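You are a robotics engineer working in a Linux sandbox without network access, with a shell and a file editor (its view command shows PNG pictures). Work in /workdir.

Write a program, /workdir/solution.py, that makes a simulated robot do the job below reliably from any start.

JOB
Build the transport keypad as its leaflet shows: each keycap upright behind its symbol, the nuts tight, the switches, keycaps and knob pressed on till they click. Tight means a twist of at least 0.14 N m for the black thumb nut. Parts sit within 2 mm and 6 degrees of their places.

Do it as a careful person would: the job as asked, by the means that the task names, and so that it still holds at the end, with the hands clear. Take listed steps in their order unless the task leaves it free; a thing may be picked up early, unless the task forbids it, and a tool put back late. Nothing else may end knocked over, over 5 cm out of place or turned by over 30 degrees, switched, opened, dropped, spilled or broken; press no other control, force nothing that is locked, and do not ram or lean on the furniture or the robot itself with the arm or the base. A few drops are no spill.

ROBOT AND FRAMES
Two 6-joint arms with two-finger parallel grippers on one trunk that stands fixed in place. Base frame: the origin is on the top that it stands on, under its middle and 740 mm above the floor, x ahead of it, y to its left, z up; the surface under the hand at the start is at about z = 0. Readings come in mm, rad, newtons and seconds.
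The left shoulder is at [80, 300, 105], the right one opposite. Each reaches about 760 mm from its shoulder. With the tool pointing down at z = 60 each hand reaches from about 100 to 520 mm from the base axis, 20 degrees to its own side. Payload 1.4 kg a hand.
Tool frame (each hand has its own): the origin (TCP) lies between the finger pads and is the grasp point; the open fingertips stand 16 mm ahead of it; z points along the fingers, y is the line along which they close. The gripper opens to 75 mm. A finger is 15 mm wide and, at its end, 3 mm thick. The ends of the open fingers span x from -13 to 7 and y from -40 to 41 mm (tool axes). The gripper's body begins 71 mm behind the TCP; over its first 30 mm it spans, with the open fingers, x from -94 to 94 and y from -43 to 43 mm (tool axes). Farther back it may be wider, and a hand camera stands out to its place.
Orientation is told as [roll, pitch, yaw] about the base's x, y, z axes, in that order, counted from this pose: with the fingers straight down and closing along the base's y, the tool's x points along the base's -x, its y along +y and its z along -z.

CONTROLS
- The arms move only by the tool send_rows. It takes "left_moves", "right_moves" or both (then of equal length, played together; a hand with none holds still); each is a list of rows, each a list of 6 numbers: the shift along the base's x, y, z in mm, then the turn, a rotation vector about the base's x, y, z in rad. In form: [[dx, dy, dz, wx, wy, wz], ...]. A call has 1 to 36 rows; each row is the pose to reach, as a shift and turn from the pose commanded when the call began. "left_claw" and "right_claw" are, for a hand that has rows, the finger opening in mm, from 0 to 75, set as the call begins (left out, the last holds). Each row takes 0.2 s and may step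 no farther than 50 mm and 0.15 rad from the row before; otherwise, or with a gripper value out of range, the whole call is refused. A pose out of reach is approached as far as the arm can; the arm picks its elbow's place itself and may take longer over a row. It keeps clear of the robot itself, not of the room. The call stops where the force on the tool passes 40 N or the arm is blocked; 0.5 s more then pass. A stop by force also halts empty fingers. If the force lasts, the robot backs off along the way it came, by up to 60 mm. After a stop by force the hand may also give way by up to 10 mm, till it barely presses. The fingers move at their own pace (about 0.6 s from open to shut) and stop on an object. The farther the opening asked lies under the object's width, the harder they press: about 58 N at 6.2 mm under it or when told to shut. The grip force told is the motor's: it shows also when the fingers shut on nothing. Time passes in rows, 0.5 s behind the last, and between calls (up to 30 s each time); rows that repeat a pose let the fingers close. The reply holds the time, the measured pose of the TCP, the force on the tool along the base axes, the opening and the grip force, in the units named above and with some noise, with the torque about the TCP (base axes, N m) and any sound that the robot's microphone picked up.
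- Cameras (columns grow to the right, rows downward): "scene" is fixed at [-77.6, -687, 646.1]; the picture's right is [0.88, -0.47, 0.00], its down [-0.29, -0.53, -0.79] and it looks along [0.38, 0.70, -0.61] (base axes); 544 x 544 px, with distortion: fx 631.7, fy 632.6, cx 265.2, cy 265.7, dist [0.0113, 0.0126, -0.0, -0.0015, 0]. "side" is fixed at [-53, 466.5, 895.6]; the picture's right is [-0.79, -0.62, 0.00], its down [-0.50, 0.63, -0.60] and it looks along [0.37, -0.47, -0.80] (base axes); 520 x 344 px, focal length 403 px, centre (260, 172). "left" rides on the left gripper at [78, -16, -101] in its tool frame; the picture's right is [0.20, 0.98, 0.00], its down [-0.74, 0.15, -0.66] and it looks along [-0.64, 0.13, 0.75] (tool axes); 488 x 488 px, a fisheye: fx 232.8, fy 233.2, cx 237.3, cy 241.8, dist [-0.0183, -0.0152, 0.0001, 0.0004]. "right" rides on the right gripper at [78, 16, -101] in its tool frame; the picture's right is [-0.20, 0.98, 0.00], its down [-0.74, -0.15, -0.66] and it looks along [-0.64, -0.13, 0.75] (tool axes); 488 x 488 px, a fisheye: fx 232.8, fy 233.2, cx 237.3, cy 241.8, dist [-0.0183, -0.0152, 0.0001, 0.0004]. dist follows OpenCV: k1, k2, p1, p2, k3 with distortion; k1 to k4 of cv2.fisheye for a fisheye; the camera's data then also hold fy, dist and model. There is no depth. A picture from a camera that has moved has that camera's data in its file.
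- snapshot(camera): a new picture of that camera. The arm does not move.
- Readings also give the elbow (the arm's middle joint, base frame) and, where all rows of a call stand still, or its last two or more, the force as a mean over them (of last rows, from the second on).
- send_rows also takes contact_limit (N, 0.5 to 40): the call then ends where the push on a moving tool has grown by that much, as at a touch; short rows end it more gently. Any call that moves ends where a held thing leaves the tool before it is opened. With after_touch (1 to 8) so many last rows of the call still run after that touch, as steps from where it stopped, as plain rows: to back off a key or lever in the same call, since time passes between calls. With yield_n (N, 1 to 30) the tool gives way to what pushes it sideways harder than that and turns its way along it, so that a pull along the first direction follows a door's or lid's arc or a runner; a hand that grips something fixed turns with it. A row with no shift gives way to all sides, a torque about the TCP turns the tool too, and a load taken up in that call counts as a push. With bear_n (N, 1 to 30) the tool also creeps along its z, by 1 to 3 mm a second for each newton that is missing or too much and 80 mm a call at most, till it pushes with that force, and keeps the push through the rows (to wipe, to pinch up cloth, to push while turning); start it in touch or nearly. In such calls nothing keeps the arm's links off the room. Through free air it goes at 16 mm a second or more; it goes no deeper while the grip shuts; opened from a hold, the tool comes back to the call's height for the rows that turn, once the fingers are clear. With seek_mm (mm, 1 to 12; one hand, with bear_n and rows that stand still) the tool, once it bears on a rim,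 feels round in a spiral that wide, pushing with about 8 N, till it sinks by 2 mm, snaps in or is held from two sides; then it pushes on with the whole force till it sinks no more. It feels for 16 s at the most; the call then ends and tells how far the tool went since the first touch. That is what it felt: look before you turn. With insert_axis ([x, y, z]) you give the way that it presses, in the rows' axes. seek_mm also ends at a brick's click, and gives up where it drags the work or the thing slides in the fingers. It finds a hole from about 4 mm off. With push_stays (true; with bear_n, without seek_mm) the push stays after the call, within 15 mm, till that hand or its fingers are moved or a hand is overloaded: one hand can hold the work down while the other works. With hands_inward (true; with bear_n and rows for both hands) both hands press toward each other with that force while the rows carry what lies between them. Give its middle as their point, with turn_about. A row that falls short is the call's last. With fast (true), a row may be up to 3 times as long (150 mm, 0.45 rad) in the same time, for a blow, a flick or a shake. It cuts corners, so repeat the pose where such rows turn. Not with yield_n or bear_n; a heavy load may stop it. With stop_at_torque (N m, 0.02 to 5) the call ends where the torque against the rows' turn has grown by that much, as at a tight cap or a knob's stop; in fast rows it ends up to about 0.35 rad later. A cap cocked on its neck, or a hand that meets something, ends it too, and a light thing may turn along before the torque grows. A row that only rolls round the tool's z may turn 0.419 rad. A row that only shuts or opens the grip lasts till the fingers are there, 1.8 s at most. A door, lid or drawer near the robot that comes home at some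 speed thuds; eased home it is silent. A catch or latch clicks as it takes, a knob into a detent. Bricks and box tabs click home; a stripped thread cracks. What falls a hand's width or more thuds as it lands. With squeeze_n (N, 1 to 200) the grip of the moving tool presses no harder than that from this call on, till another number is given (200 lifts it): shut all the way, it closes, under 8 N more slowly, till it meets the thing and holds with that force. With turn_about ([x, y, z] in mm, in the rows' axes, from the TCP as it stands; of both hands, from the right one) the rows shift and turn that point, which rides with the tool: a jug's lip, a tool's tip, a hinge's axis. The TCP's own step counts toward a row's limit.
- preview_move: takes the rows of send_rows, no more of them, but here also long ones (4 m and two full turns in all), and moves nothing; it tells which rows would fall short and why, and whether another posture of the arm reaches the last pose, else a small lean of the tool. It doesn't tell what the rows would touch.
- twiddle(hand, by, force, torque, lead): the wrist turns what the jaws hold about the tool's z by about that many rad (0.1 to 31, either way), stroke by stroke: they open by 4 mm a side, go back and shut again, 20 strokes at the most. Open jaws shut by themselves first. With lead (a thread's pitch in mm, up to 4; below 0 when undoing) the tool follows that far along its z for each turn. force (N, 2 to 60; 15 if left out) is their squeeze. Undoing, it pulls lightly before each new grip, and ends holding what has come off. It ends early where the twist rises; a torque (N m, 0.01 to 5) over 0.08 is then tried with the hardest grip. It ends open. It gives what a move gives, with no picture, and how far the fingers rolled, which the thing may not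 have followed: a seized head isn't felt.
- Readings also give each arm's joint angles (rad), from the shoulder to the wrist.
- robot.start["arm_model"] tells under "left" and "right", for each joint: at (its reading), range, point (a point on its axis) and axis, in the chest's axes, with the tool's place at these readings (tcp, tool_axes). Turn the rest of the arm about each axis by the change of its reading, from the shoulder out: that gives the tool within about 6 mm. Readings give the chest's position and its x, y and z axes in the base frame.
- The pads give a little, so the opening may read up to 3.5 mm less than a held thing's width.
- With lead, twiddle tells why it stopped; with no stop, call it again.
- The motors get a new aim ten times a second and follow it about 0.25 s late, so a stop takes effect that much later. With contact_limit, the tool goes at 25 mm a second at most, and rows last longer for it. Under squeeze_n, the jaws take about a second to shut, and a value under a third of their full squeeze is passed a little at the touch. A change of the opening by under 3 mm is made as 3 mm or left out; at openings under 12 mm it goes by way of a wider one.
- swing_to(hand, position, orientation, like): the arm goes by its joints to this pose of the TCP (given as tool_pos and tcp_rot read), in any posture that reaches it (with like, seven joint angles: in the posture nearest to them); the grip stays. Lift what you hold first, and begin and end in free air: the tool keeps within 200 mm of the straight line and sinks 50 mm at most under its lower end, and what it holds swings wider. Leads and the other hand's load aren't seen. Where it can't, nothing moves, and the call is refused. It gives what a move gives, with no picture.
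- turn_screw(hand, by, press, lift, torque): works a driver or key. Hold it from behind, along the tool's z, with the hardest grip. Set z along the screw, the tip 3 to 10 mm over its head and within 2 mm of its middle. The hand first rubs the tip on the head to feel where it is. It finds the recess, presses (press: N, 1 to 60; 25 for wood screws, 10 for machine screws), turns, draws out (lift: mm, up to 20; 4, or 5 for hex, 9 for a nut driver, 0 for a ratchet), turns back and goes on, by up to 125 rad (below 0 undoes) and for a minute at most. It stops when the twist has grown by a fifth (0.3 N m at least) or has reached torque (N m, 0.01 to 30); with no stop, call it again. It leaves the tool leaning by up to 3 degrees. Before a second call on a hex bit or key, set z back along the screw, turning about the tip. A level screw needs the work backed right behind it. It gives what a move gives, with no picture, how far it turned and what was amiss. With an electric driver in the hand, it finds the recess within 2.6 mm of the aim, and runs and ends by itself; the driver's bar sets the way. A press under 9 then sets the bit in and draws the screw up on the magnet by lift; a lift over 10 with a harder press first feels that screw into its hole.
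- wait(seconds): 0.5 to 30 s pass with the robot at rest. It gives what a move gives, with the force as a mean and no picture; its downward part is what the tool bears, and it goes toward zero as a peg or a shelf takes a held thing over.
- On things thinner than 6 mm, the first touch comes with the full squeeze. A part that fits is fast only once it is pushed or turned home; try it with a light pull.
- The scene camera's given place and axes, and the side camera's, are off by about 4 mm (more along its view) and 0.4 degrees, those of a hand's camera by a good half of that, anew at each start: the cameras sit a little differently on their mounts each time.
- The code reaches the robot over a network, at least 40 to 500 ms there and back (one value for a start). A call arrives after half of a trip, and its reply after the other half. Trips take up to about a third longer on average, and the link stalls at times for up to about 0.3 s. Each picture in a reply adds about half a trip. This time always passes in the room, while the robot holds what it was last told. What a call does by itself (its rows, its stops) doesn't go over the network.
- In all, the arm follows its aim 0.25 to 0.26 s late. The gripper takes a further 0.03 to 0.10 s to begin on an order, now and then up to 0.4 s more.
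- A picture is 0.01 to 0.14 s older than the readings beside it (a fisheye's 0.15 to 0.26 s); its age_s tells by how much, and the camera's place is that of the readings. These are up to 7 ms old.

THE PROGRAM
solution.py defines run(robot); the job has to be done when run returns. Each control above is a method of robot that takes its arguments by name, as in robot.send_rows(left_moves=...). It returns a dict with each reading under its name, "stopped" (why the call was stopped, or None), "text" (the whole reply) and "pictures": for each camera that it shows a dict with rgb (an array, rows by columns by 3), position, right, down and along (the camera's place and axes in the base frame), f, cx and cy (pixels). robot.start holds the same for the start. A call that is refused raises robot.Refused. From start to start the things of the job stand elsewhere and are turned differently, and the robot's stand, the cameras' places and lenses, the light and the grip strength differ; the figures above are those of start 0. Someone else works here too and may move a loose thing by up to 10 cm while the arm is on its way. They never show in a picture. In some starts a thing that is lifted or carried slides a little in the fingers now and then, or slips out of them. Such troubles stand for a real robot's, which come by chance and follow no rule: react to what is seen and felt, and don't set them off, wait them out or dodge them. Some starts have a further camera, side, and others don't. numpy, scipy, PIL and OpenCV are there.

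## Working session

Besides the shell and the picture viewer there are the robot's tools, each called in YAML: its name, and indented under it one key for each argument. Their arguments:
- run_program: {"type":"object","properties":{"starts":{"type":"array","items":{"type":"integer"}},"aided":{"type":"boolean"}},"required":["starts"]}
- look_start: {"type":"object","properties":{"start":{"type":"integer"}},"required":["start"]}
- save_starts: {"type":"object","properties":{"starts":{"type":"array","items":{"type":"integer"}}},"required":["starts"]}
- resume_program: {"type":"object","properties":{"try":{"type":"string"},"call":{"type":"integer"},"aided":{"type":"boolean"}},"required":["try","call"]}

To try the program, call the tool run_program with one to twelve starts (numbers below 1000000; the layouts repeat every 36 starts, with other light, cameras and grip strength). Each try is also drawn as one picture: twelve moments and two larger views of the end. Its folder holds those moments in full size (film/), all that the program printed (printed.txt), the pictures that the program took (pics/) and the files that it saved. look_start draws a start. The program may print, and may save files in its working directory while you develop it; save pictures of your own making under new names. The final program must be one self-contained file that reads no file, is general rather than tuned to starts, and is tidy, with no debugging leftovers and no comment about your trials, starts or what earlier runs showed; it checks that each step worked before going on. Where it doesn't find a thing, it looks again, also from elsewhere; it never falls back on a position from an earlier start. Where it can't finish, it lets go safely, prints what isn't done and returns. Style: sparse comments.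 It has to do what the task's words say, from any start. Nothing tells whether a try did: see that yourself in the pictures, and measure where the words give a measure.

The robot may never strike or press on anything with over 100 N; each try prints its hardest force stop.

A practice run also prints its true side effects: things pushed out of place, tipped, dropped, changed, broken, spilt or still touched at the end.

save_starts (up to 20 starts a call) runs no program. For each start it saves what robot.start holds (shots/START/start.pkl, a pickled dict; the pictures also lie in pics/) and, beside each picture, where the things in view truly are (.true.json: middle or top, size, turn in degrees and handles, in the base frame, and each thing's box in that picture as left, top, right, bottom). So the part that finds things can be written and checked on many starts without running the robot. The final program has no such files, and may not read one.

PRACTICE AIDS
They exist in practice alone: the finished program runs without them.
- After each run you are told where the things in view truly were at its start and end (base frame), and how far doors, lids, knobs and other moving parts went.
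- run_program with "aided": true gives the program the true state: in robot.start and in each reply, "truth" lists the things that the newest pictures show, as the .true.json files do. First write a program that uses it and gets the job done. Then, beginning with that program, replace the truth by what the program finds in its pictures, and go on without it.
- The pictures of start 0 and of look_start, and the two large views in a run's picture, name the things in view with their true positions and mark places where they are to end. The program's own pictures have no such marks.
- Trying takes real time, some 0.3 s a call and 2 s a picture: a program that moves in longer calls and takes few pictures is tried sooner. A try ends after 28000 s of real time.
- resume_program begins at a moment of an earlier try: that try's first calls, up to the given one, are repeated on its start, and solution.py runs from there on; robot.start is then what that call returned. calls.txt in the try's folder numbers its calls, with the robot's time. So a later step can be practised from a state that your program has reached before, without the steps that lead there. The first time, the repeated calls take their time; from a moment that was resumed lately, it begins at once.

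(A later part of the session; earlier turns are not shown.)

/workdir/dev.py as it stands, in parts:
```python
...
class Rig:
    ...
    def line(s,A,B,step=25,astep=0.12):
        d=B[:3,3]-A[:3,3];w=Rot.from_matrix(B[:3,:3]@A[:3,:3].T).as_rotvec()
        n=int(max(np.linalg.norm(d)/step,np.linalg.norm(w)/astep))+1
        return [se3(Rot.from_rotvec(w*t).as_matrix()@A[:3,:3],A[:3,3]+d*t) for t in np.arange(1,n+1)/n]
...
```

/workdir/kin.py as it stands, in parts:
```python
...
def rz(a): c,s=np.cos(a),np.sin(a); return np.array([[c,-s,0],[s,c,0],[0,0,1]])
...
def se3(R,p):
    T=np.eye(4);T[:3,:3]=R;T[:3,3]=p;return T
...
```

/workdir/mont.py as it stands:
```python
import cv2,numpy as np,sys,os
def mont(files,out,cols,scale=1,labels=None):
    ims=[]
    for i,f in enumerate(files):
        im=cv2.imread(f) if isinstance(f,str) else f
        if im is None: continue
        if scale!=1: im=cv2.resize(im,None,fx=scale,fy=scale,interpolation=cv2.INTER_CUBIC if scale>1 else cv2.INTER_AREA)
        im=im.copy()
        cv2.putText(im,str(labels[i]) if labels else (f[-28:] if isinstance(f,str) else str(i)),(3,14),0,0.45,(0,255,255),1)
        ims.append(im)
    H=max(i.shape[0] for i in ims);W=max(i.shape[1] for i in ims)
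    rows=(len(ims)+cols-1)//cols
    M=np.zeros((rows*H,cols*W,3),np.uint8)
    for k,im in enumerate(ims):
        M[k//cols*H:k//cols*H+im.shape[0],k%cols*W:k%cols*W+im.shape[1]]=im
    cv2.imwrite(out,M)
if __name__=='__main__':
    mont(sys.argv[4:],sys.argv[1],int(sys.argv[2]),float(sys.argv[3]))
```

run_program:
  starts: [0]

```text
start 0: the program ran to its end; ended at 120 s after 112 calls; force stops 0; side effects: none; picture: runs/005_start0/film.png
truly, at the start (base frame, mm): keypad base middle [314.0, -1.0, 20.0], turned 154.0 degrees; circuit board middle [488.0, 269.0, 21.0], turned 162.0 degrees; switch plate middle [379.0, 267.0, 19.0], turned -90.0 degrees; black thumb nut middle [437.0, -205.0, 15.0], turned 101.0 degrees; black thumb nut middle [436.0, -249.0, 15.0], turned 99.0 degrees; key switch middle [291.0, 351.0, 16.0], turned -90.0 degrees; key switch middle [291.0, 295.0, 16.0], turned -90.0 degrees; key switch middle [291.0, 239.0, 16.0], turned -90.0 degrees; key switch middle [291.0, 183.0, 16.0], turned -90.0 degrees; key switch middle [231.0, 323.0, 16.0], turned -90.0 degrees; key switch middle [242.0, 282.0, 16.0], turned 165.0 degrees; key switch middle [231.0, 211.0, 16.0], turned -90.0 degrees; grey keycap middle [252.0, -225.0, 13.0], turned -94.0 degrees; blue keycap middle [320.0, -257.0, 13.0], turned -94.0 degrees; green keycap middle [252.0, -343.0, 13.0], turned -21.0 degrees; white keycap middle [312.0, -369.0, 13.0], turned -94.0 degrees
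truly, at the end (base frame, mm): keypad base middle [314.0, -1.0, 20.0], turned 154.0 degrees; circuit board middle [488.0, 269.0, 21.0], turned 162.0 degrees; switch plate middle [379.0, 267.0, 19.0], turned -90.0 degrees; black thumb nut middle [437.0, -205.0, 15.0], turned 101.0 degrees; black thumb nut middle [436.0, -249.0, 15.0], turned 99.0 degrees; key switch middle [291.0, 351.0, 16.0], turned -90.0 degrees; key switch middle [291.0, 295.0, 16.0], turned -90.0 degrees; key switch middle [291.0, 239.0, 16.0], turned -90.0 degrees; key switch middle [291.0, 183.0, 16.0], turned -90.0 degrees; key switch middle [231.0, 323.0, 16.0], turned -90.0 degrees; key switch middle [242.0, 282.0, 16.0], turned 165.0 degrees; key switch middle [231.0, 211.0, 16.0], turned -90.0 degrees; grey keycap middle [252.0, -225.0, 13.0], turned -94.0 degrees; blue keycap middle [320.0, -257.0, 13.0], turned -94.0 degrees; green keycap middle [252.0, -343.0, 13.0], turned -21.0 degrees; white keycap middle [312.0, -369.0, 13.0], turned -94.0 degrees
] [-0.49  0.56 -0.06] F [0.9, 0.2, 0.7] w 74.9 []
right t68.3 [276.18  17.27  65.  ] err [ 0.92 -0.37 -2.  ] [-0.6   0.61 -0.06] F [1.2, 1.1, -0.3] w 74.9 []
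right t69.8 [238.36  35.54  65.  ] err [ 0.94 -0.84 -1.4 ] [-0.52  0.51 -0.06] F [0.1, 1.6, -0.1] w 74.9 []
right t71.3 [200.54  53.81  65.  ] err [-0.54 -0.81 -1.6 ] [-0.42  0.46 -0.06] F [-1.0, -1.0, -0.3] w 74.9 []
right t73.7 [300. -20. 110.] err [-0.1  2.8 -4.9] [-0.39  0.38 -0.17] F [-0.3, 0.5, -0.5] w 74.9 []
right t75.6 [ 300. -100.  100.] err [-0.4  1.1  0.4] [-0.49  0.43 -0.17] F [0.3, 0.2, -0.1] w 74.9 []
right t77.7 [ 330. -120.   70.] err [-0.1  0.1  0.3] [-0.52 -0.03 -0.19] F [1.1, 0.0, 0.7] w 74.9 []
right t79.7 [260. -90.  70.] err [ 0.3 -0.9 -0.7] [-0.15  0.07 -0.06] F [0.6, 0.6, 1.1] w 74.9 []
right t82.8 [300. -20.  90.] err [0.5 0.1 0.7] [ 0.23 -0.12 -0.23] F [-0.5, -1.4, -0.8] w 74.9 []
right t85.7 [300. -20.  90.] err [-0.4  0.6  0.5] [0.04 0.11 0.23] F [-0.8, -1.8, -0.6] w 74.9 []
right t88.6 [300. -20.  90.] err [-0.9  1.2 -1.3] [-0.36  0.34  0.23] F [-0.8, 1.0, -0.5] w 74.9 []
right t92.1 [300. -20.  90.] err [ 0.4  0.5 -0.6] [-0.16  0.24  0.11] F [3.0, 1.9, 0.6] w 74.9 []
right t95.2 [ 330. -250.  100.] err [ 1.1  0.4 -1. ] [-0.34  0.    0.  ] F [1.1, 1.6, 0.8] w 74.9 []
right t97.1 [ 270. -230.   55.] err [0.4 0.4 1.3] [-0.17  0.4   0.06] F [1.3, 0.2, 0.0] w 74.9 []
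right t99.1 [ 270. -320.   55.] err [0.5 0.4 0.5] [-0.29  0.11  0.  ] F [0.8, -0.7, 0.9] w 74.9 []
right t100.8 [ 340. -340.   55.] err [ 0.  -0.1  0.8] [-0.4  -0.29 -0.06] F [-1.0, 0.3, 0.4] w 74.9 []
right t103.0 [ 340. -240.   55.] err [-0.4 -0.8 -0.4] [ 0.   -0.17  0.  ] F [-0.5, 0.5, -0.6] w 74.9 []
right t105.1 [ 440. -225.   55.] err [ 1.   1.4 -0.8] [ 0.11 -0.4   0.  ] F [-1.2, -0.3, 0.0] w 74.9 []
right t106.6 [ 470. -225.   55.] err [ 0.4  0.8 -0.6] [-0.   -0.4  -0.11] F [-2.8, 0.0, -0.2] w 74.9 []
right t108.7 [ 440. -330.   55.] err [-1.1  0.1 -3. ] [-0.17  0.57 -0.11] F [2.0, -0.1, 0.1] w 74.9 []
right t111.1 [ 400. -300.   80.] err [ 2.4 -0.2 -1.5] [-0.23 -0.17 -0.  ] F [1.7, 0.2, 0.2] w 50.0 []
right t113.2 [ 400. -300.   80.] err [ 0.8 -0.3 -1.9] [-0.23  0.17  0.  ] F [0.0, 0.1, -0.2] w 30.1 []
right t115.3 [ 400. -300.   80.] err [ 0.1  0.2 -1.7] [-0.17  0.4   0.12] F [0.3, 0.6, -0.8] w 15.0 []
right t117.5 [ 400. -300.   80.] err [ 0.1  0.3 -1.6] [0.   0.29 0.  ] F [-0.8, -0.6, -0.1] w 0.0 []
right t119.8 [ 400. -300.   80.] err [-0.1  0.3 -1.5] [-0.11  0.4   0.  ] F [-1.0, 1.2, -0.2] w 74.5 []
```

```bash
cd /workdir; d=$(ls -d runs/* | tail -1); echo $d; ls $d; cat $d/printed.txt
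```

```text
runs/005_start0
calls.txt
film
film.png
log.pkl
pics
printed.txt
solution.py
right t1.4 [ 350. -250.  120.] err [ 1.  -0.2 -1.9] [ 0.11  0.52 -0.  ] F [1.0, -0.1, 0.2] w 74.9 []
right t2.4 [ 351. -250.  120.] err [-0.3 -0.3 -1.7] [ 0.11  0.69 -0.  ] F [-2.6, 0.2, -1.1] w 74.9 []
right t3.4 [ 352. -250.  120.] err [-1.  -0.3 -1.6] [ 0.11  0.57 -0.  ] F [-0.3, -0.2, -0.3] w 74.9 []
right t4.4 [ 353. -250.  120.] err [-0.5  0.1 -0.6] [ 0.17  0.23 -0.  ] F [-0.9, 0.4, -0.3] w 74.9 []
right t5.4 [ 354. -250.  120.] err [-0.9  0.  -0.5] [ 0.17  0.23 -0.  ] F [-1.2, -1.3, -0.3] w 74.9 []
right t6.4 [ 355. -250.  120.] err [-0.7  0.5  0.4] [0.23 0.   0.  ] F [-1.2, 0.4, -0.7] w 74.9 []
right t7.4 [ 356. -250.  120.] err [-0.6  0.5  0.9] [ 0.23 -0.11  0.  ] F [-1.4, 0.1, -0.9] w 74.9 []
right t8.4 [ 355. -250.  120.] err [0.6 0.2 0.8] [ 0.23 -0.11 -0.11] F [-0.8, -0.3, 0.3] w 74.9 []
right t9.4 [ 354. -250.  120.] err [1.1 0.3 0.4] [0.23 0.   0.  ] F [1.3, -0.3, 0.4] w 74.9 []
right t10.4 [ 353. -250.  120.] err [ 1.   0.4 -0.3] [ 0.17  0.17 -0.  ] F [1.8, 0.6, 0.5] w 74.9 []
right t11.4 [ 352. -250.  120.] err [-0.4  0.6 -1.3] [0.11 0.52 0.06] F [-1.7, -1.2, -0.5] w 74.9 []
right t12.4 [ 351. -250.  120.] err [ 0.3  0.1 -1.1] [ 0.11  0.52 -0.  ] F [-1.2, -0.3, -0.1] w 74.9 []
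right t13.4 [ 350. -250.  120.] err [ 0.9  0.  -0.9] [ 0.11  0.52 -0.  ] F [1.3, 0.2, 0.4] w 74.9 []
right t14.4 [ 349. -250.  120.] err [ 0.4 -0.3 -0.9] [ 0.11  0.52 -0.  ] F [2.4, 0.3, 0.7] w 74.9 []
right t15.4 [ 348. -250.  120.] err [ 0.2 -0.5 -0.6] [ 0.11  0.52 -0.  ] F [2.8, 1.4, 0.2] w 74.9 []
right t16.4 [ 348. -249.  120.] err [ 0.2 -0.5 -0.7] [0.11 0.52 0.06] F [0.5, 0.5, 0.5] w 74.9 []
right t17.4 [ 348. -248.  120.] err [-0.1 -0.3 -0.5] [0.11 0.52 0.06] F [0.1, -0.5, 0.1] w 74.9 []
right t18.4 [ 348. -247.  120.] err [-0.2 -0.9 -0.5] [0.11 0.52 0.06] F [0.4, 0.3, -0.5] w 74.9 []
right t19.4 [ 348. -246.  120.] err [-0.5 -1.5 -0.7] [0.11 0.52 0.06] F [1.2, -0.1, 0.6] w 74.9 []
right t20.4 [ 348. -245.  120.] err [-0.7 -0.2 -0.6] [0.11 0.52 0.06] F [0.0, 0.0, 0.1] w 74.9 []
right t21.4 [ 348. -244.  120.] err [-0.9 -0.2 -0.7] [0.11 0.52 0.06] F [0.0, -0.3, 0.0] w 74.9 []
right t22.4 [ 348. -245.  120.] err [-0.8  0.4 -0.7] [ 0.11  0.52 -0.  ] F [0.6, -0.4, 0.2] w 74.9 []
right t23.4 [ 348. -246.  120.] err [-0.7  0.8 -1.2] [ 0.11  0.52 -0.  ] F [1.1, 0.0, 0.6] w 74.9 []
right t24.4 [ 348. -247.  120.] err [-0.7  1.4 -1.2] [ 0.11  0.52 -0.  ] F [0.6, 0.6, 0.0] w 74.9 []
right t25.4 [ 348. -248.  120.] err [-0.6  2.  -1.2] [ 0.11  0.52 -0.  ] F [0.4, 0.7, 0.2] w 74.9 []
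right t26.4 [ 348. -249.  120.] err [-0.8  2.  -0.9] [ 0.11  0.52 -0.  ] F [-0.5, 0.3, -1.0] w 74.9 []
right t27.4 [ 348. -250.  120.] err [ 0.1  1.9 -1.3] [ 0.11  0.29 -0.  ] F [0.8, 0.1, 0.7] w 74.9 []
right t28.4 [ 348. -251.  120.] err [ 0.   1.5 -1.5] [ 0.11  0.4  -0.  ] F [1.0, 0.2, -0.1] w 74.9 []
right t29.4 [ 348. -252.  120.] err [ 0.1  1.5 -1.1] [ 0.11  0.4  -0.  ] F [0.2, -0.3, -0.8] w 74.9 []
right t30.3 [ 348. -252.  121.] err [-0.1  1.  -2.2] [ 0.11  0.4  -0.  ] F [-0.7, 0.0, -0.7] w 74.9 []
right t31.4 [ 348. -252.  122.] err [-0.4  1.1 -2.8] [0.11 0.4  0.11] F [0.3, -0.4, -0.5] w 74.9 []
right t32.3 [ 348. -252.  123.] err [-0.4  1.  -2.5] [ 0.11  0.52 -0.  ] F [-1.4, 0.3, -0.9] w 74.9 []
right t33.3 [ 348. -252.  124.] err [-0.1  0.8 -2.1] [ 0.11  0.4  -0.  ] F [-0.2, 0.3, 0.1] w 74.9 []
right t34.3 [ 348. -252.  125.] err [-0.8  1.  -2.4] [0.11 0.52 0.11] F [-0.6, 0.3, -1.2] w 74.9 []
right t35.4 [ 348. -252.  126.] err [-0.5  0.8 -2.2] [0.11 0.4  0.11] F [-0.5, 0.1, 0.1] w 74.9 []
right t36.3 [ 348. -252.  125.] err [-0.3  0.7 -1.2] [ 0.11  0.4  -0.  ] F [0.0, 1.0, 0.5] w 74.9 []
right t37.3 [ 348. -252.  124.] err [-0.3  0.7 -0.2] [ 0.11  0.4  -0.  ] F [0.0, -0.6, -0.5] w 74.9 []
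right t38.3 [ 348. -252.  123.] err [-0.2  1.1 -0.1] [0.11 0.4  0.11] F [-0.3, 0.8, 0.3] w 74.9 []
right t39.3 [ 348. -252.  122.] err [-0.5  1.1 -0.6] [0.11 0.4  0.11] F [1.3, 1.5, 0.2] w 74.9 []
right t40.3 [ 348. -252.  121.] err [-1.9  1.6 -1.4] [0.11 0.63 0.17] F [-3.5, -0.5, -1.0] w 74.9 []
right t41.3 [ 348. -252.  120.] err [-0.6  0.7 -0.3] [0.11 0.4  0.11] F [1.3, 0.1, -0.3] w 74.9 []
right t42.3 [ 348. -252.  119.] err [-0.7  0.8  0.8] [0.11 0.4  0.11] F [1.4, -0.2, 0.4] w 74.9 []
right t43.3 [ 348. -252.  118.] err [0.1 1.1 0.3] [0.11 0.23 0.11] F [0.6, 1.3, 0.6] w 74.9 []
wait [348.1, -250.9, 118.2]
right t49.5 [330. -60. 120.] err [ 0.2 -0.5  1. ] [ 0.24  0.19 -0.11] F [-1.5, -1.5, -1.2] w 74.9 []
right t52.0 [232.96  38.15  65.  ] err [ 2.04 -1.05  0.  ] [-0.    0.26  0.  ] F [0.4, 0.7, -0.2] w 74.9 []
right t53.6 [273.48  18.57  65.  ] err [0.52 1.23 0.6 ] [ 0.26 -0.12  0.11] F [-2.3, -2.4, -1.7] w 74.9 []
right t55.1 [314.  -1.  65.] err [0.8 0.4 1.8] [ 0.1  -0.18  0.  ] F [-1.1, -1.9, -0.6] w 74.9 []
right t56.6 [354.52 -20.57  65.  ] err [0.88 1.27 1.3 ] [ 0.06 -0.28  0.  ] F [-1.0, -1.3, 0.0] w 74.9 []
right t58.2 [395.04 -40.15  65.  ] err [0.86 0.45 0.6 ] [ 0.   -0.26  0.  ] F [-1.6, -1.3, -0.6] w 74.9 []
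right t59.7 [435.56 -59.72  65.  ] err [2.54 0.52 1.8 ] [-0.07 -0.41  0.11] F [-1.1, -0.5, -0.3] w 74.9 []
unreachable [427.46 -55.81  65.  ] [0, 0, 1.12]
right t63.6 [389.64 -37.54  65.  ] err [ 0.66 -0.96 -0.6 ] [-0.26  0.25 -0.4 ] F [-1.0, -0.5, -1.0] w 74.9 []
right t65.2 [351.82 -19.27  65.  ] err [-0.12 -1.33 -3.4 ] [-0.6   0.61 -0.06] F [2.1, 1.2, -0.1] w 74.9 []
right t66.7 [314.  -1.  65.] err [ 1.1 -0.2 -2.5] [-0.49  0.56 -0.06] F [0.9, 0.2, 0.7] w 74.9 []
right t68.3 [276.18  17.27  65.  ] err [ 0.92 -0.37 -2.  ] [-0.6   0.61 -0.06] F [1.2, 1.1, -0.3] w 74.9 []
right t69.8 [238.36  35.54  65.  ] err [ 0.94 -0.84 -1.4 ] [-0.52  0.51 -0.06] F [0.1, 1.6, -0.1] w 74.9 []
right t71.3 [200.54  53.81  65.  ] err [-0.54 -0.81 -1.6 ] [-0.42  0.46 -0.06] F [-1.0, -1.0, -0.3] w 74.9 []
right t73.7 [300. -20. 110.] err [-0.1  2.8 -4.9] [-0.39  0.38 -0.17] F [-0.3, 0.5, -0.5] w 74.9 []
right t75.6 [ 300. -100.  100.] err [-0.4  1.1  0.4] [-0.49  0.43 -0.17] F [0.3, 0.2, -0.1] w 74.9 []
right t77.7 [ 330. -120.   70.] err [-0.1  0.1  0.3] [-0.52 -0.03 -0.19] F [1.1, 0.0, 0.7] w 74.9 []
right t79.7 [260. -90.  70.] err [ 0.3 -0.9 -0.7] [-0.15  0.07 -0.06] F [0.6, 0.6, 1.1] w 74.9 []
right t82.8 [300. -20.  90.] err [0.5 0.1 0.7] [ 0.23 -0.12 -0.23] F [-0.5, -1.4, -0.8] w 74.9 []
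right t85.7 [300. -20.  90.] err [-0.4  0.6  0.5] [0.04 0.11 0.23] F [-0.8, -1.8, -0.6] w 74.9 []
right t88.6 [300. -20.  90.] err [-0.9  1.2 -1.3] [-0.36  0.34  0.23] F [-0.8, 1.0, -0.5] w 74.9 []
right t92.1 [300. -20.  90.] err [ 0.4  0.5 -0.6] [-0.16  0.24  0.11] F [3.0, 1.9, 0.6] w 74.9 []
right t95.2 [ 330. -250.  100.] err [ 1.1  0.4 -1. ] [-0.34  0.    0.  ] F [1.1, 1.6, 0.8] w 74.9 []
right t97.1 [ 270. -230.   55.] err [0.4 0.4 1.3] [-0.17  0.4   0.06] F [1.3, 0.2, 0.0] w 74.9 []
right t99.1 [ 270. -320.   55.] err [0.5 0.4 0.5] [-0.29  0.11  0.  ] F [0.8, -0.7, 0.9] w 74.9 []
right t100.8 [ 340. -340.   55.] err [ 0.  -0.1  0.8] [-0.4  -0.29 -0.06] F [-1.0, 0.3, 0.4] w 74.9 []
right t103.0 [ 340. -240.   55.] err [-0.4 -0.8 -0.4] [ 0.   -0.17  0.  ] F [-0.5, 0.5, -0.6] w 74.9 []
right t105.1 [ 440. -225.   55.] err [ 1.   1.4 -0.8] [ 0.11 -0.4   0.  ] F [-1.2, -0.3, 0.0] w 74.9 []
right t106.6 [ 470. -225.   55.] err [ 0.4  0.8 -0.6] [-0.   -0.4  -0.11] F [-2.8, 0.0, -0.2] w 74.9 []
right t108.7 [ 440. -330.   55.] err [-1.1  0.1 -3. ] [-0.17  0.57 -0.11] F [2.0, -0.1, 0.1] w 74.9 []
right t111.1 [ 400. -300.   80.] err [ 2.4 -0.2 -1.5] [-0.23 -0.17 -0.  ] F [1.7, 0.2, 0.2] w 50.0 []
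right t113.2 [ 400. -300.   80.] err [ 0.8 -0.3 -1.9] [-0.23  0.17  0.  ] F [0.0, 0.1, -0.2] w 30.1 []
right t115.3 [ 400. -300.   80.] err [ 0.1  0.2 -1.7] [-0.17  0.4   0.12] F [0.3, 0.6, -0.8] w 15.0 []
right t117.5 [ 400. -300.   80.] err [ 0.1  0.3 -1.6] [0.   0.29 0.  ] F [-0.8, -0.6, -0.1] w 0.0 []
right t119.8 [ 400. -300.   80.] err [-0.1  0.3 -1.5] [-0.11  0.4   0.  ] F [-1.0, 1.2, -0.2] w 74.5 []
```

```bash
cd /workdir; python3 - <<'E'
import pickle,cv2
from mont import mont
L=pickle.load(open('runs/005_start0/log.pkl','rb'))
S=[e[2]['pictures']['right']['rgb'][...,::-1].copy() for e in L if e[0]=='snap']
print(len(S))
mont([s[:330] for s in S[:20]],'v/a.png',4)
mont([s[:330] for s in S[20:]],'v/b.png',4,labels=list(range(20,40)))
E
```

```text
34
```

View /workdir/v/a.png

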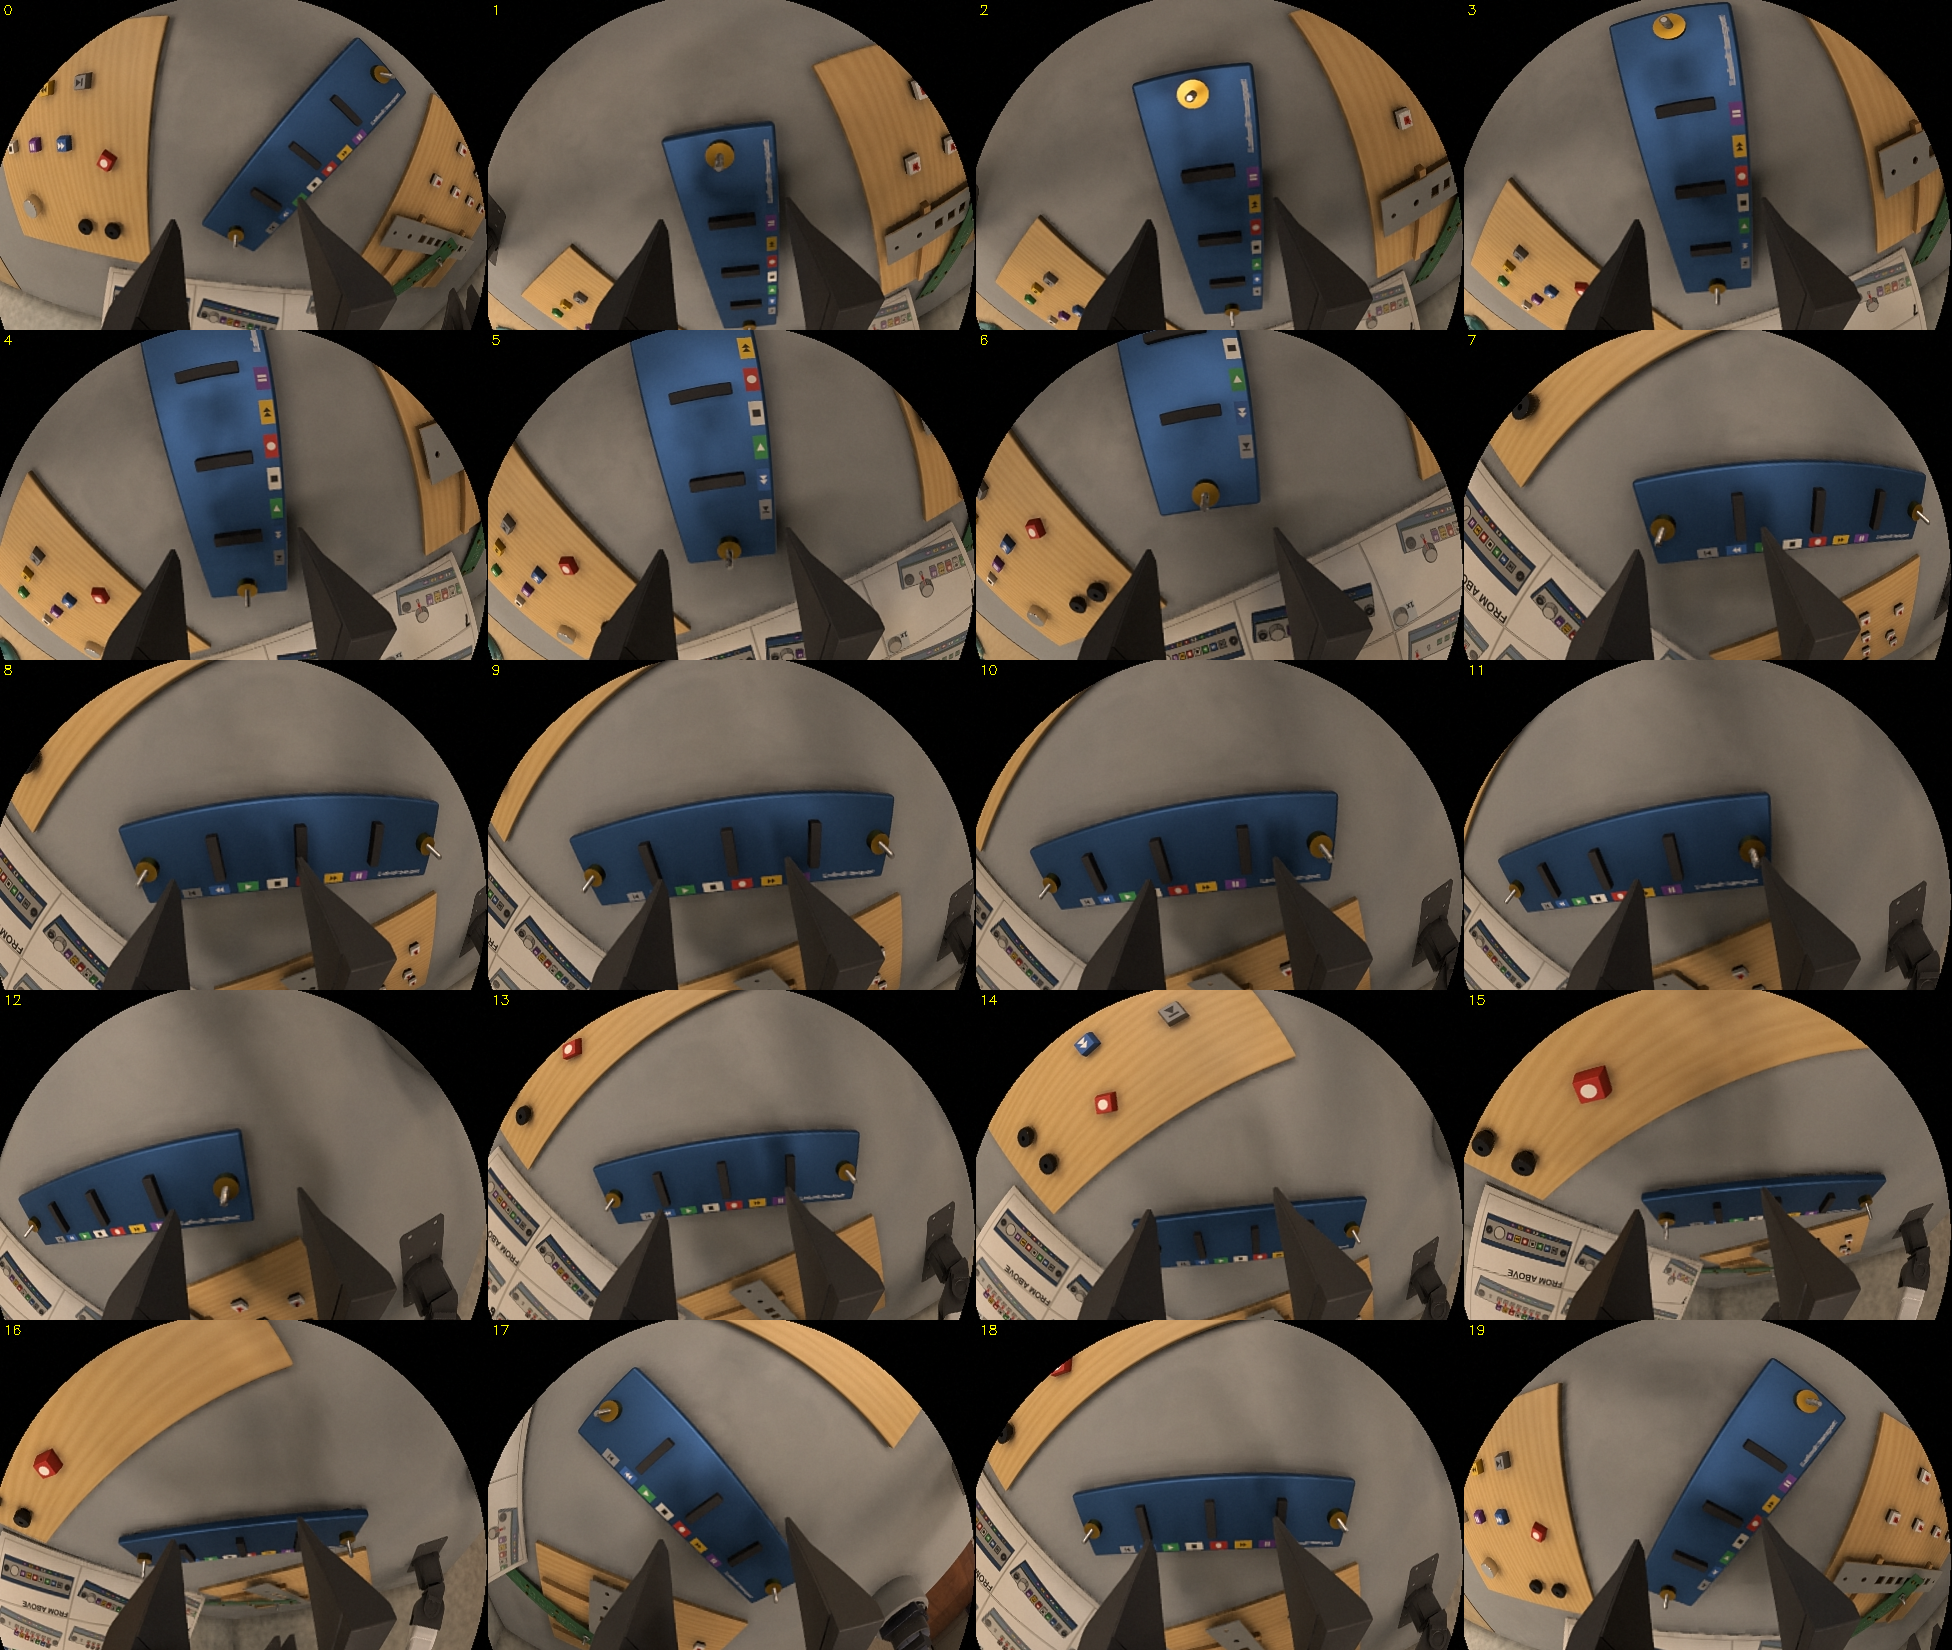

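View /workdir/v/b.png

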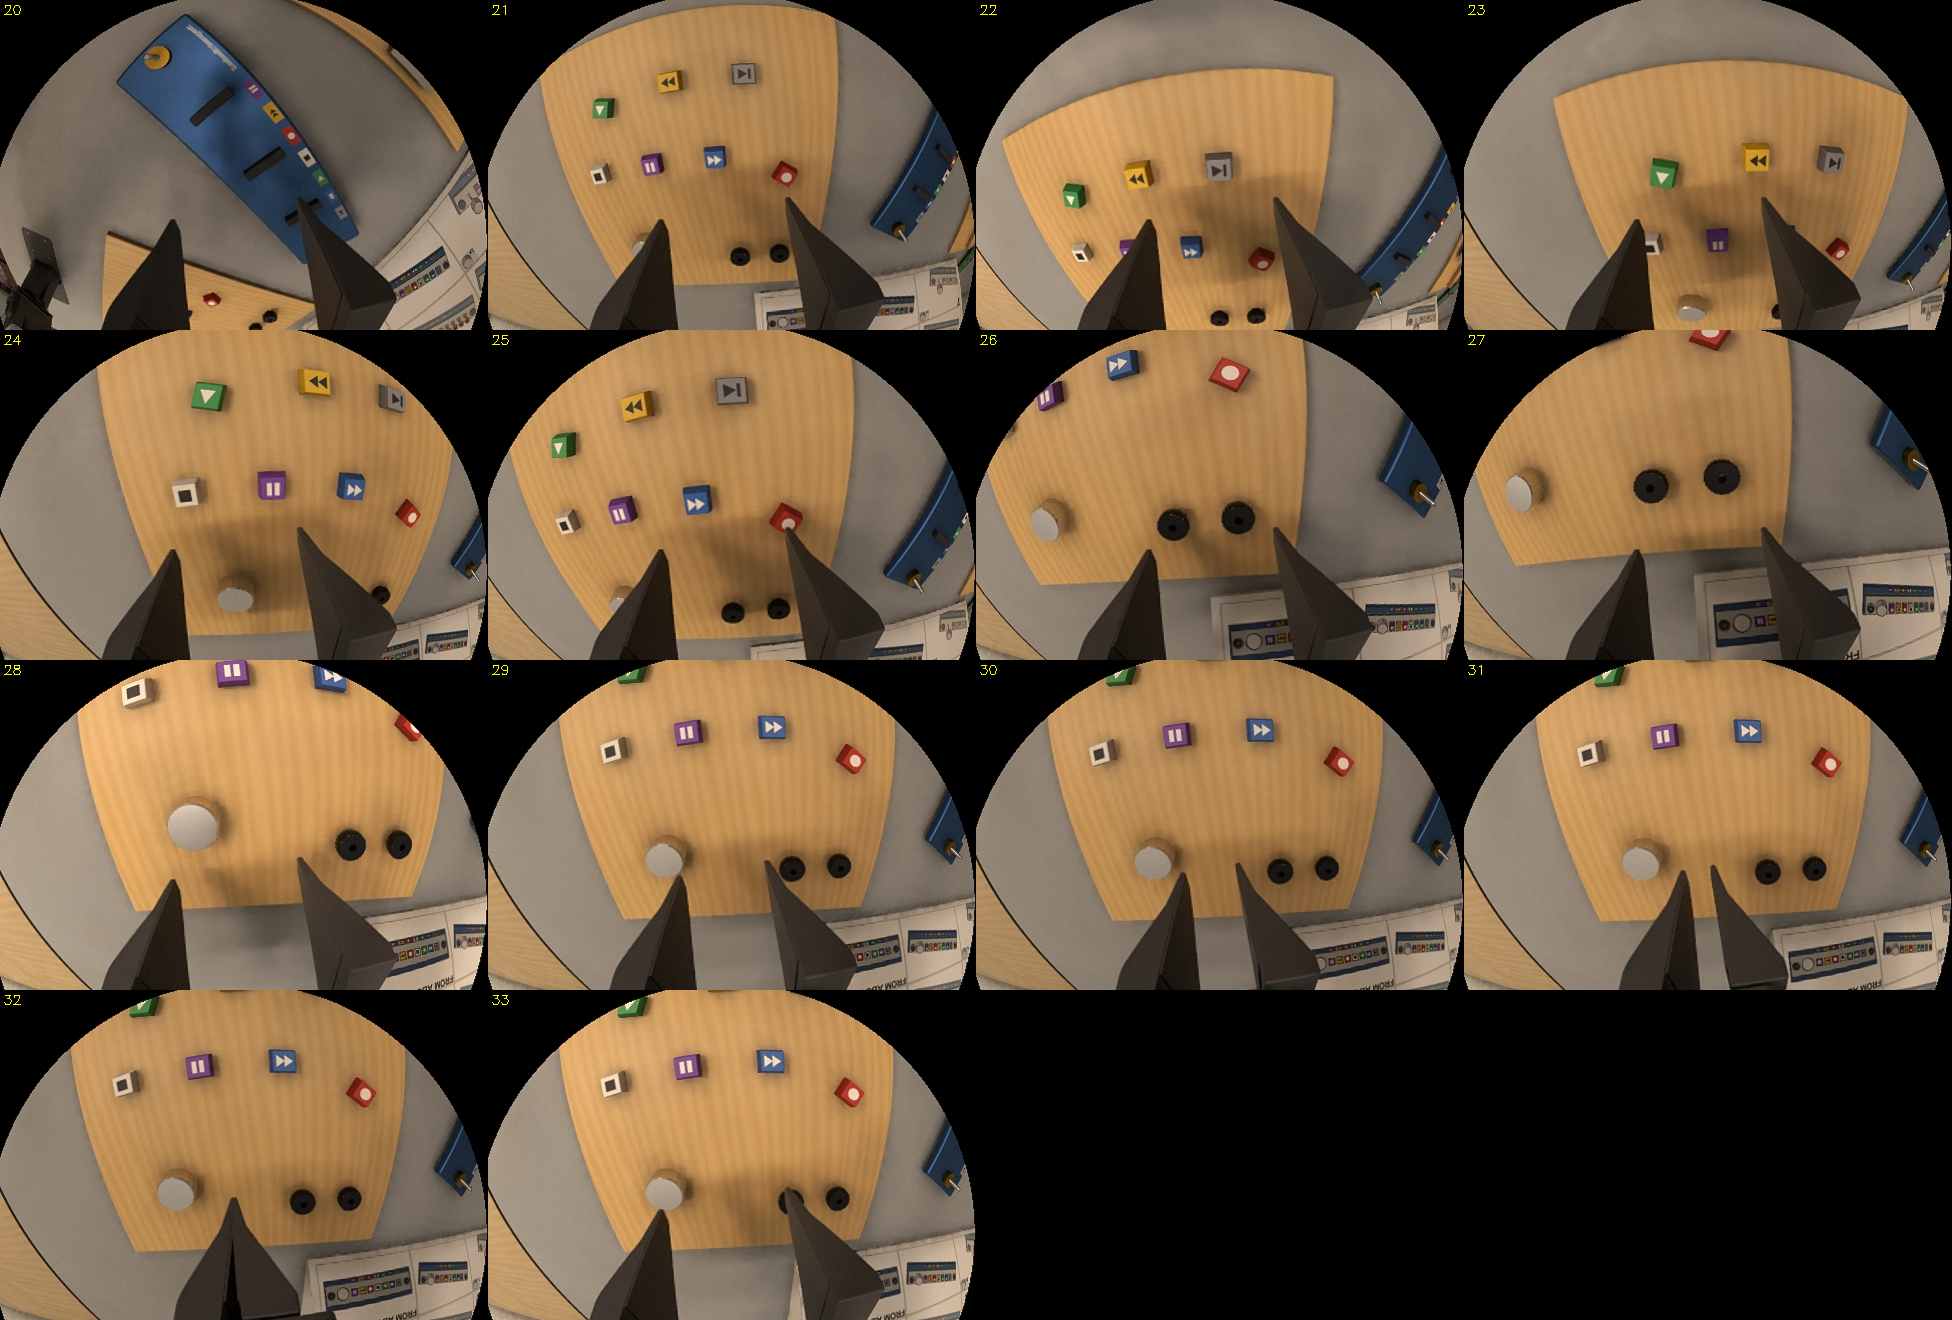

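```bash
cd /workdir; cat > ld.py <<'E'
import pickle,cv2,numpy as np
from mont import mont
np.set_printoptions(precision=2,suppress=True,linewidth=200)
def snaps(run,name='log.pkl'):
    import glob
    d=glob.glob(f'/workdir/runs/{run:03d}_*')[0]
    L=pickle.load(open(d+'/'+name,'rb'))
    return [dict(e[2]['pictures'][e[1]],hand=e[1],rd=e[3]) for e in L if e[0]=='snap']
def crop(p,x0,x1,y0,y1,s):
    im=p['rgb'] if isinstance(p,dict) else p
    return cv2.resize(im[y0:y1,x0:x1,::-1].copy(),None,fx=s,fy=s,interpolation=cv2.INTER_CUBIC)
E
python3 - <<'E'
from ld import *
S=snaps(5)
mont([crop(S[2],150,290,50,160,5),crop(S[9],70,210,150,260,5),crop(S[16],110,250,170,280,5),crop(S[6],170,310,90,200,5),crop(S[27],160,270,110,190,6),crop(S[15],0,140,70,200,5)],'v/a.png',3)
E
```

```text
(no output)
```

View /workdir/v/a.png

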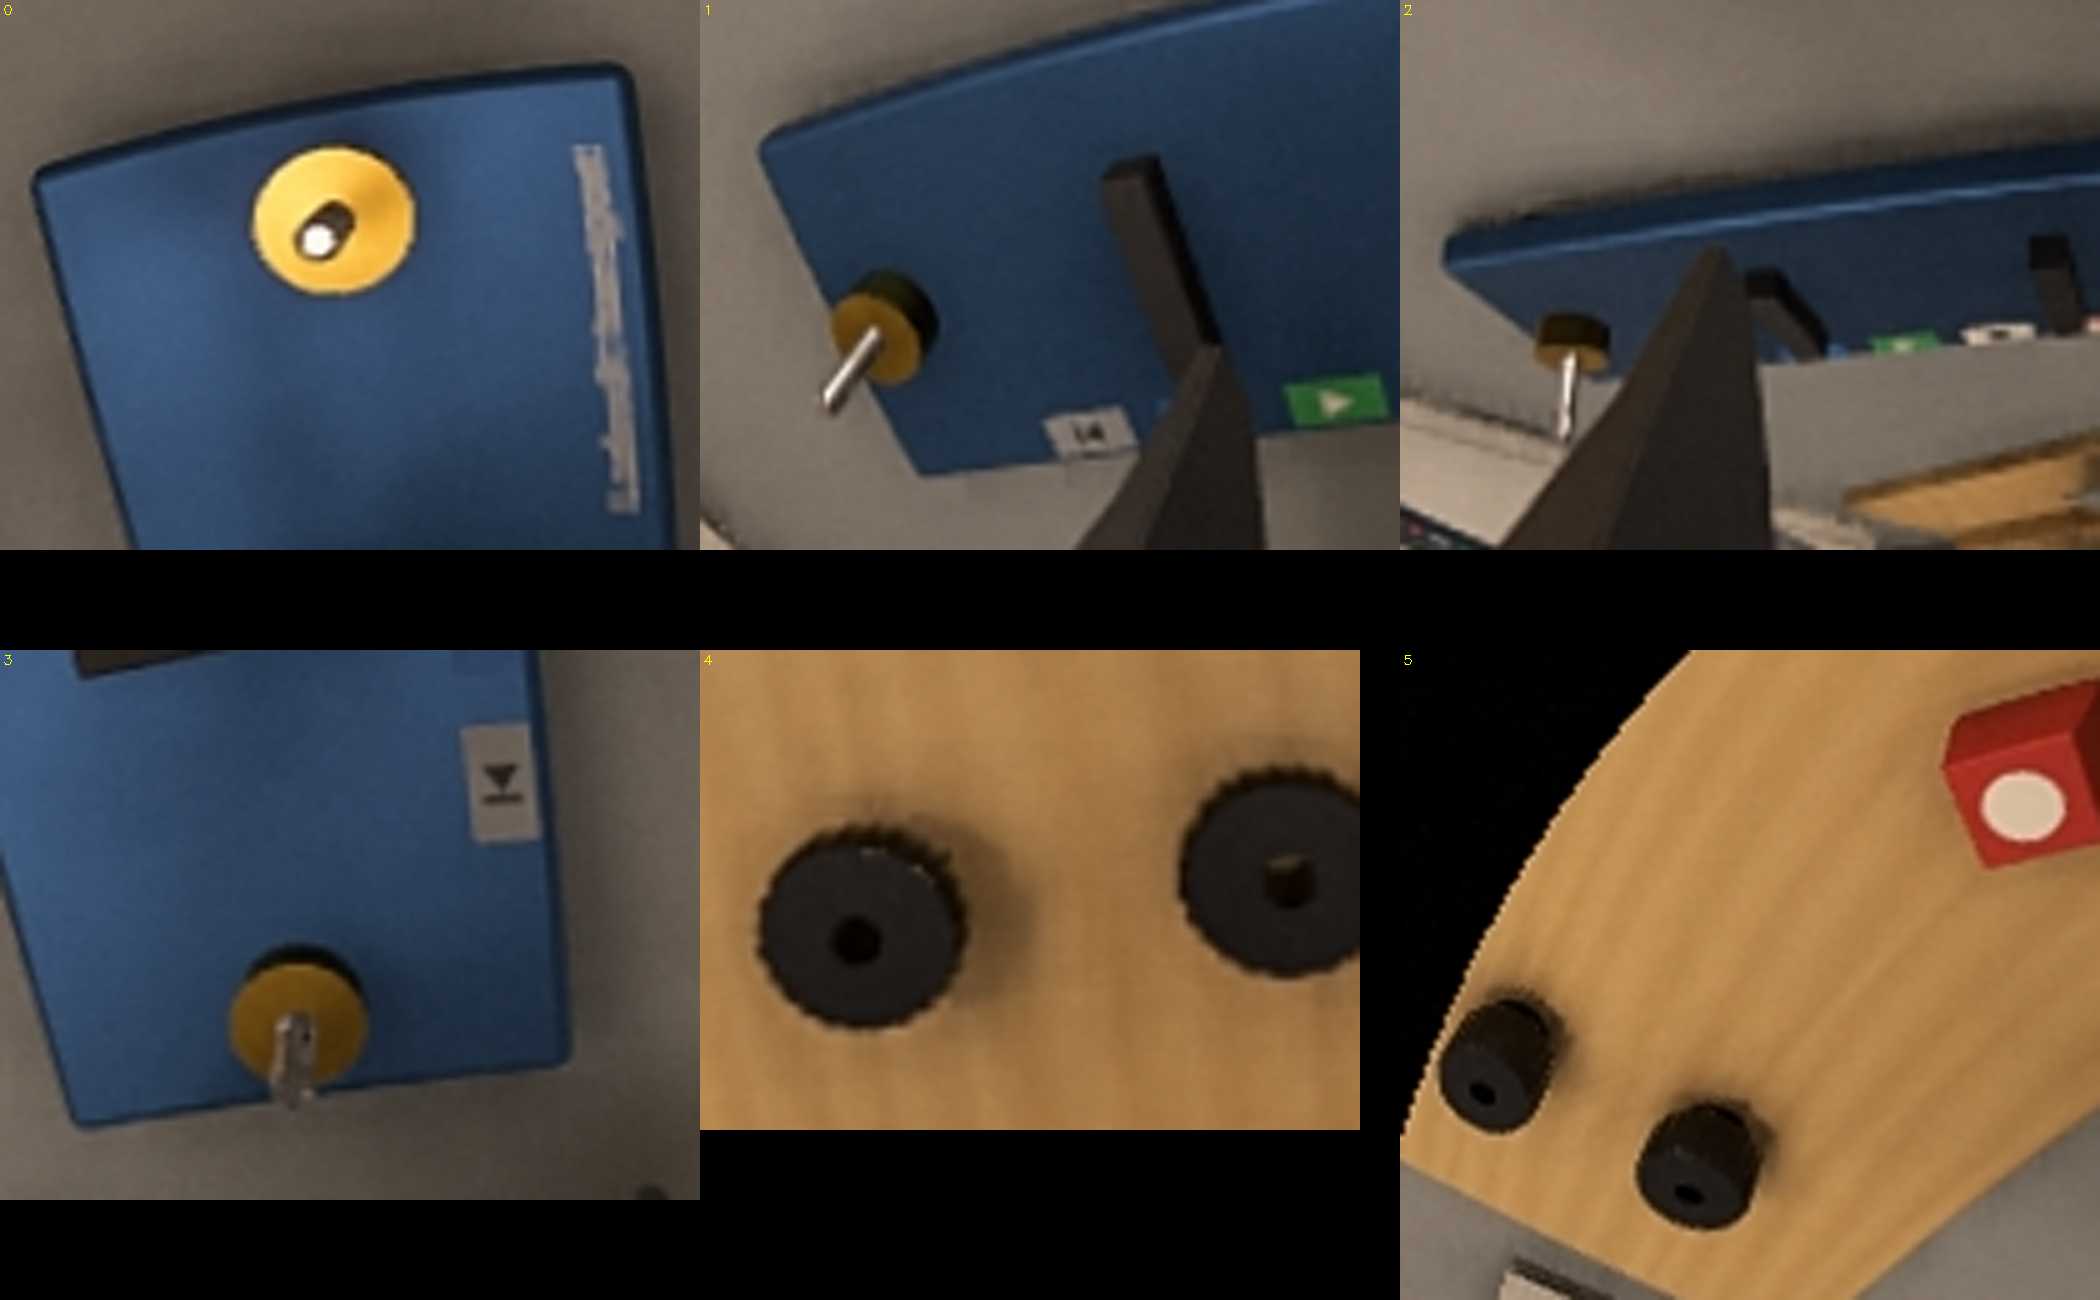

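```bash
cd /workdir; cat > cam0.py <<'E'
from kin import *
import cv2
def inv(T):
    return se3(T[:3,:3].T,-T[:3,:3].T@T[:3,3])
def ap(T,P): return np.asarray(P,float)@T[:3,:3].T+T[:3,3]
def twist(v): return se3(Rot.from_rotvec(v[3:]).as_matrix(),v[:3])
def untwist(T): return np.r_[T[:3,3],Rot.from_matrix(T[:3,:3]).as_rotvec()]
class Cam:
    def __init__(s,p):
        s.rgb=p['rgb'];s.f=np.array([p['f'],p.get('fy',p['f'])]);s.c=np.array([p['cx'],p['cy']])
        s.model=p.get('model');s.k=p.get('dist')
        R=np.array([p['right'],p['down'],p['along']]).T
        u,_,vt=np.linalg.svd(R)
        s.T=se3(u@vt,p['position'])
    def px(s,P):
        P=np.asarray(P,float)
        if s.model=='fisheye':
            r=np.hypot(P[...,0],P[...,1])+1e-9;t=np.arctan2(r,P[...,2]);t2=np.minimum(t*t,2.5);k=s.k
            return P[...,:2]*(t*(1+t2*(k[0]+t2*(k[1]+t2*(k[2]+t2*k[3]))))/r)[...,None]*s.f+s.c
        xy=P[...,:2]/np.maximum(P[...,2:],1e-3)
        if s.model:
            k1,k2,p1,p2,k3=s.k;x,y=xy[...,0],xy[...,1];r2=np.minimum(x*x+y*y,2);g=1+r2*(k1+r2*(k2+r2*k3))
            xy=np.stack([x*g+2*p1*x*y+p2*(r2+2*x*x),y*g+p1*(r2+2*y*y)+2*p2*x*y],-1)
        return xy*s.f+s.c
    def ray(s,uv):
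        m=(np.asarray(uv,float)-s.c)/s.f
        if s.model=='fisheye':
            d=np.hypot(m[...,0],m[...,1])+1e-9;t=d.copy();k=s.k
            for _ in range(6):
                t2=t*t;t=d/(1+t2*(k[0]+t2*(k[1]+t2*(k[2]+t2*k[3]))))
            return np.concatenate([m*(np.sin(t)/d)[...,None],np.cos(t)[...,None]],-1)
        v=np.concatenate([m,np.ones(m.shape[:-1]+(1,))],-1)
        for _ in range(4): v[...,:2]+=(uv-s.px(v))/s.f
        return v/np.linalg.norm(v,axis=-1,keepdims=True)
    def flat(s,Tco,xs,ys,z):
        X,Y=np.meshgrid(xs,ys);uv=s.px(ap(Tco,np.stack([X,Y,0*X+z],-1))).astype(np.float32)
        return cv2.remap(s.rgb,uv[...,0],uv[...,1],cv2.INTER_CUBIC)
def grid(im,x0,y1,s,step=10):
    im=im.copy()
    for x in range(int(np.ceil(x0/step))*step,int(x0+im.shape[1]/s),step):
        u=int((x-x0)*s);cv2.line(im,(u,0),(u,8),(255,255,0),1);cv2.putText(im,str(x),(u-10,20),0,0.35,(255,255,0),1)
        for y in range(int(np.floor(y1/step))*step,int(y1-im.shape[0]/s),-step): cv2.circle(im,(u,int((y1-y)*s)),1,(255,255,0),-1)
    for y in range(int(np.floor(y1/step))*step,int(y1-im.shape[0]/s),-step): cv2.putText(im,str(y),(0,int((y1-y)*s)+4),0,0.35,(255,255,0),1)
    return im
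E
python3 - <<'E'
from ld import *
from cam0 import *
from scipy.optimize import least_squares
S=snaps(5)
B=se3(rz(np.radians(154)),[314,-1,0])
out=[]
for i,uv,P in [(2,[(157,86),(275,64),(235,313),(285,308)],[(131,37.5,8),(131,-37.5,8),(-131,37.5,8),(-131,-37.5,8)]),
   (9,[(82,180),(405,139),(114,245),(393,211)],[(-131,37.5,8),(131,37.5,8),(-131,-37.5,8),(131,-37.5,8)])]:
    c=Cam(S[i]);T0=inv(c.T)@B
    r=least_squares(lambda v:(c.px(ap(T0@twist(v),P))-uv).ravel(),np.zeros(6))
    T=T0@twist(r.x);print(r.fun,untwist(inv(c.T)@B@inv(T))*[1,1,1,57,57,57])
    out.append(grid(c.flat(T,np.arange(-140,140,1/6),np.arange(45,-45,-1/6),8)[...,::-1],-140,45,6))
mont(out,'v/a.png',1)
E
```

```text
[ 0.2   0.63  0.05 -0.01 -4.15 -0.11  3.9  -0.56] [-1.16 -8.55 -0.14 -1.63  0.73 -1.99]
[-1.05 -1.24  1.22 -1.73  2.15  1.18 -2.33  1.68] [-14.97  -6.2    4.03  -1.67   3.31  -1.83]
```

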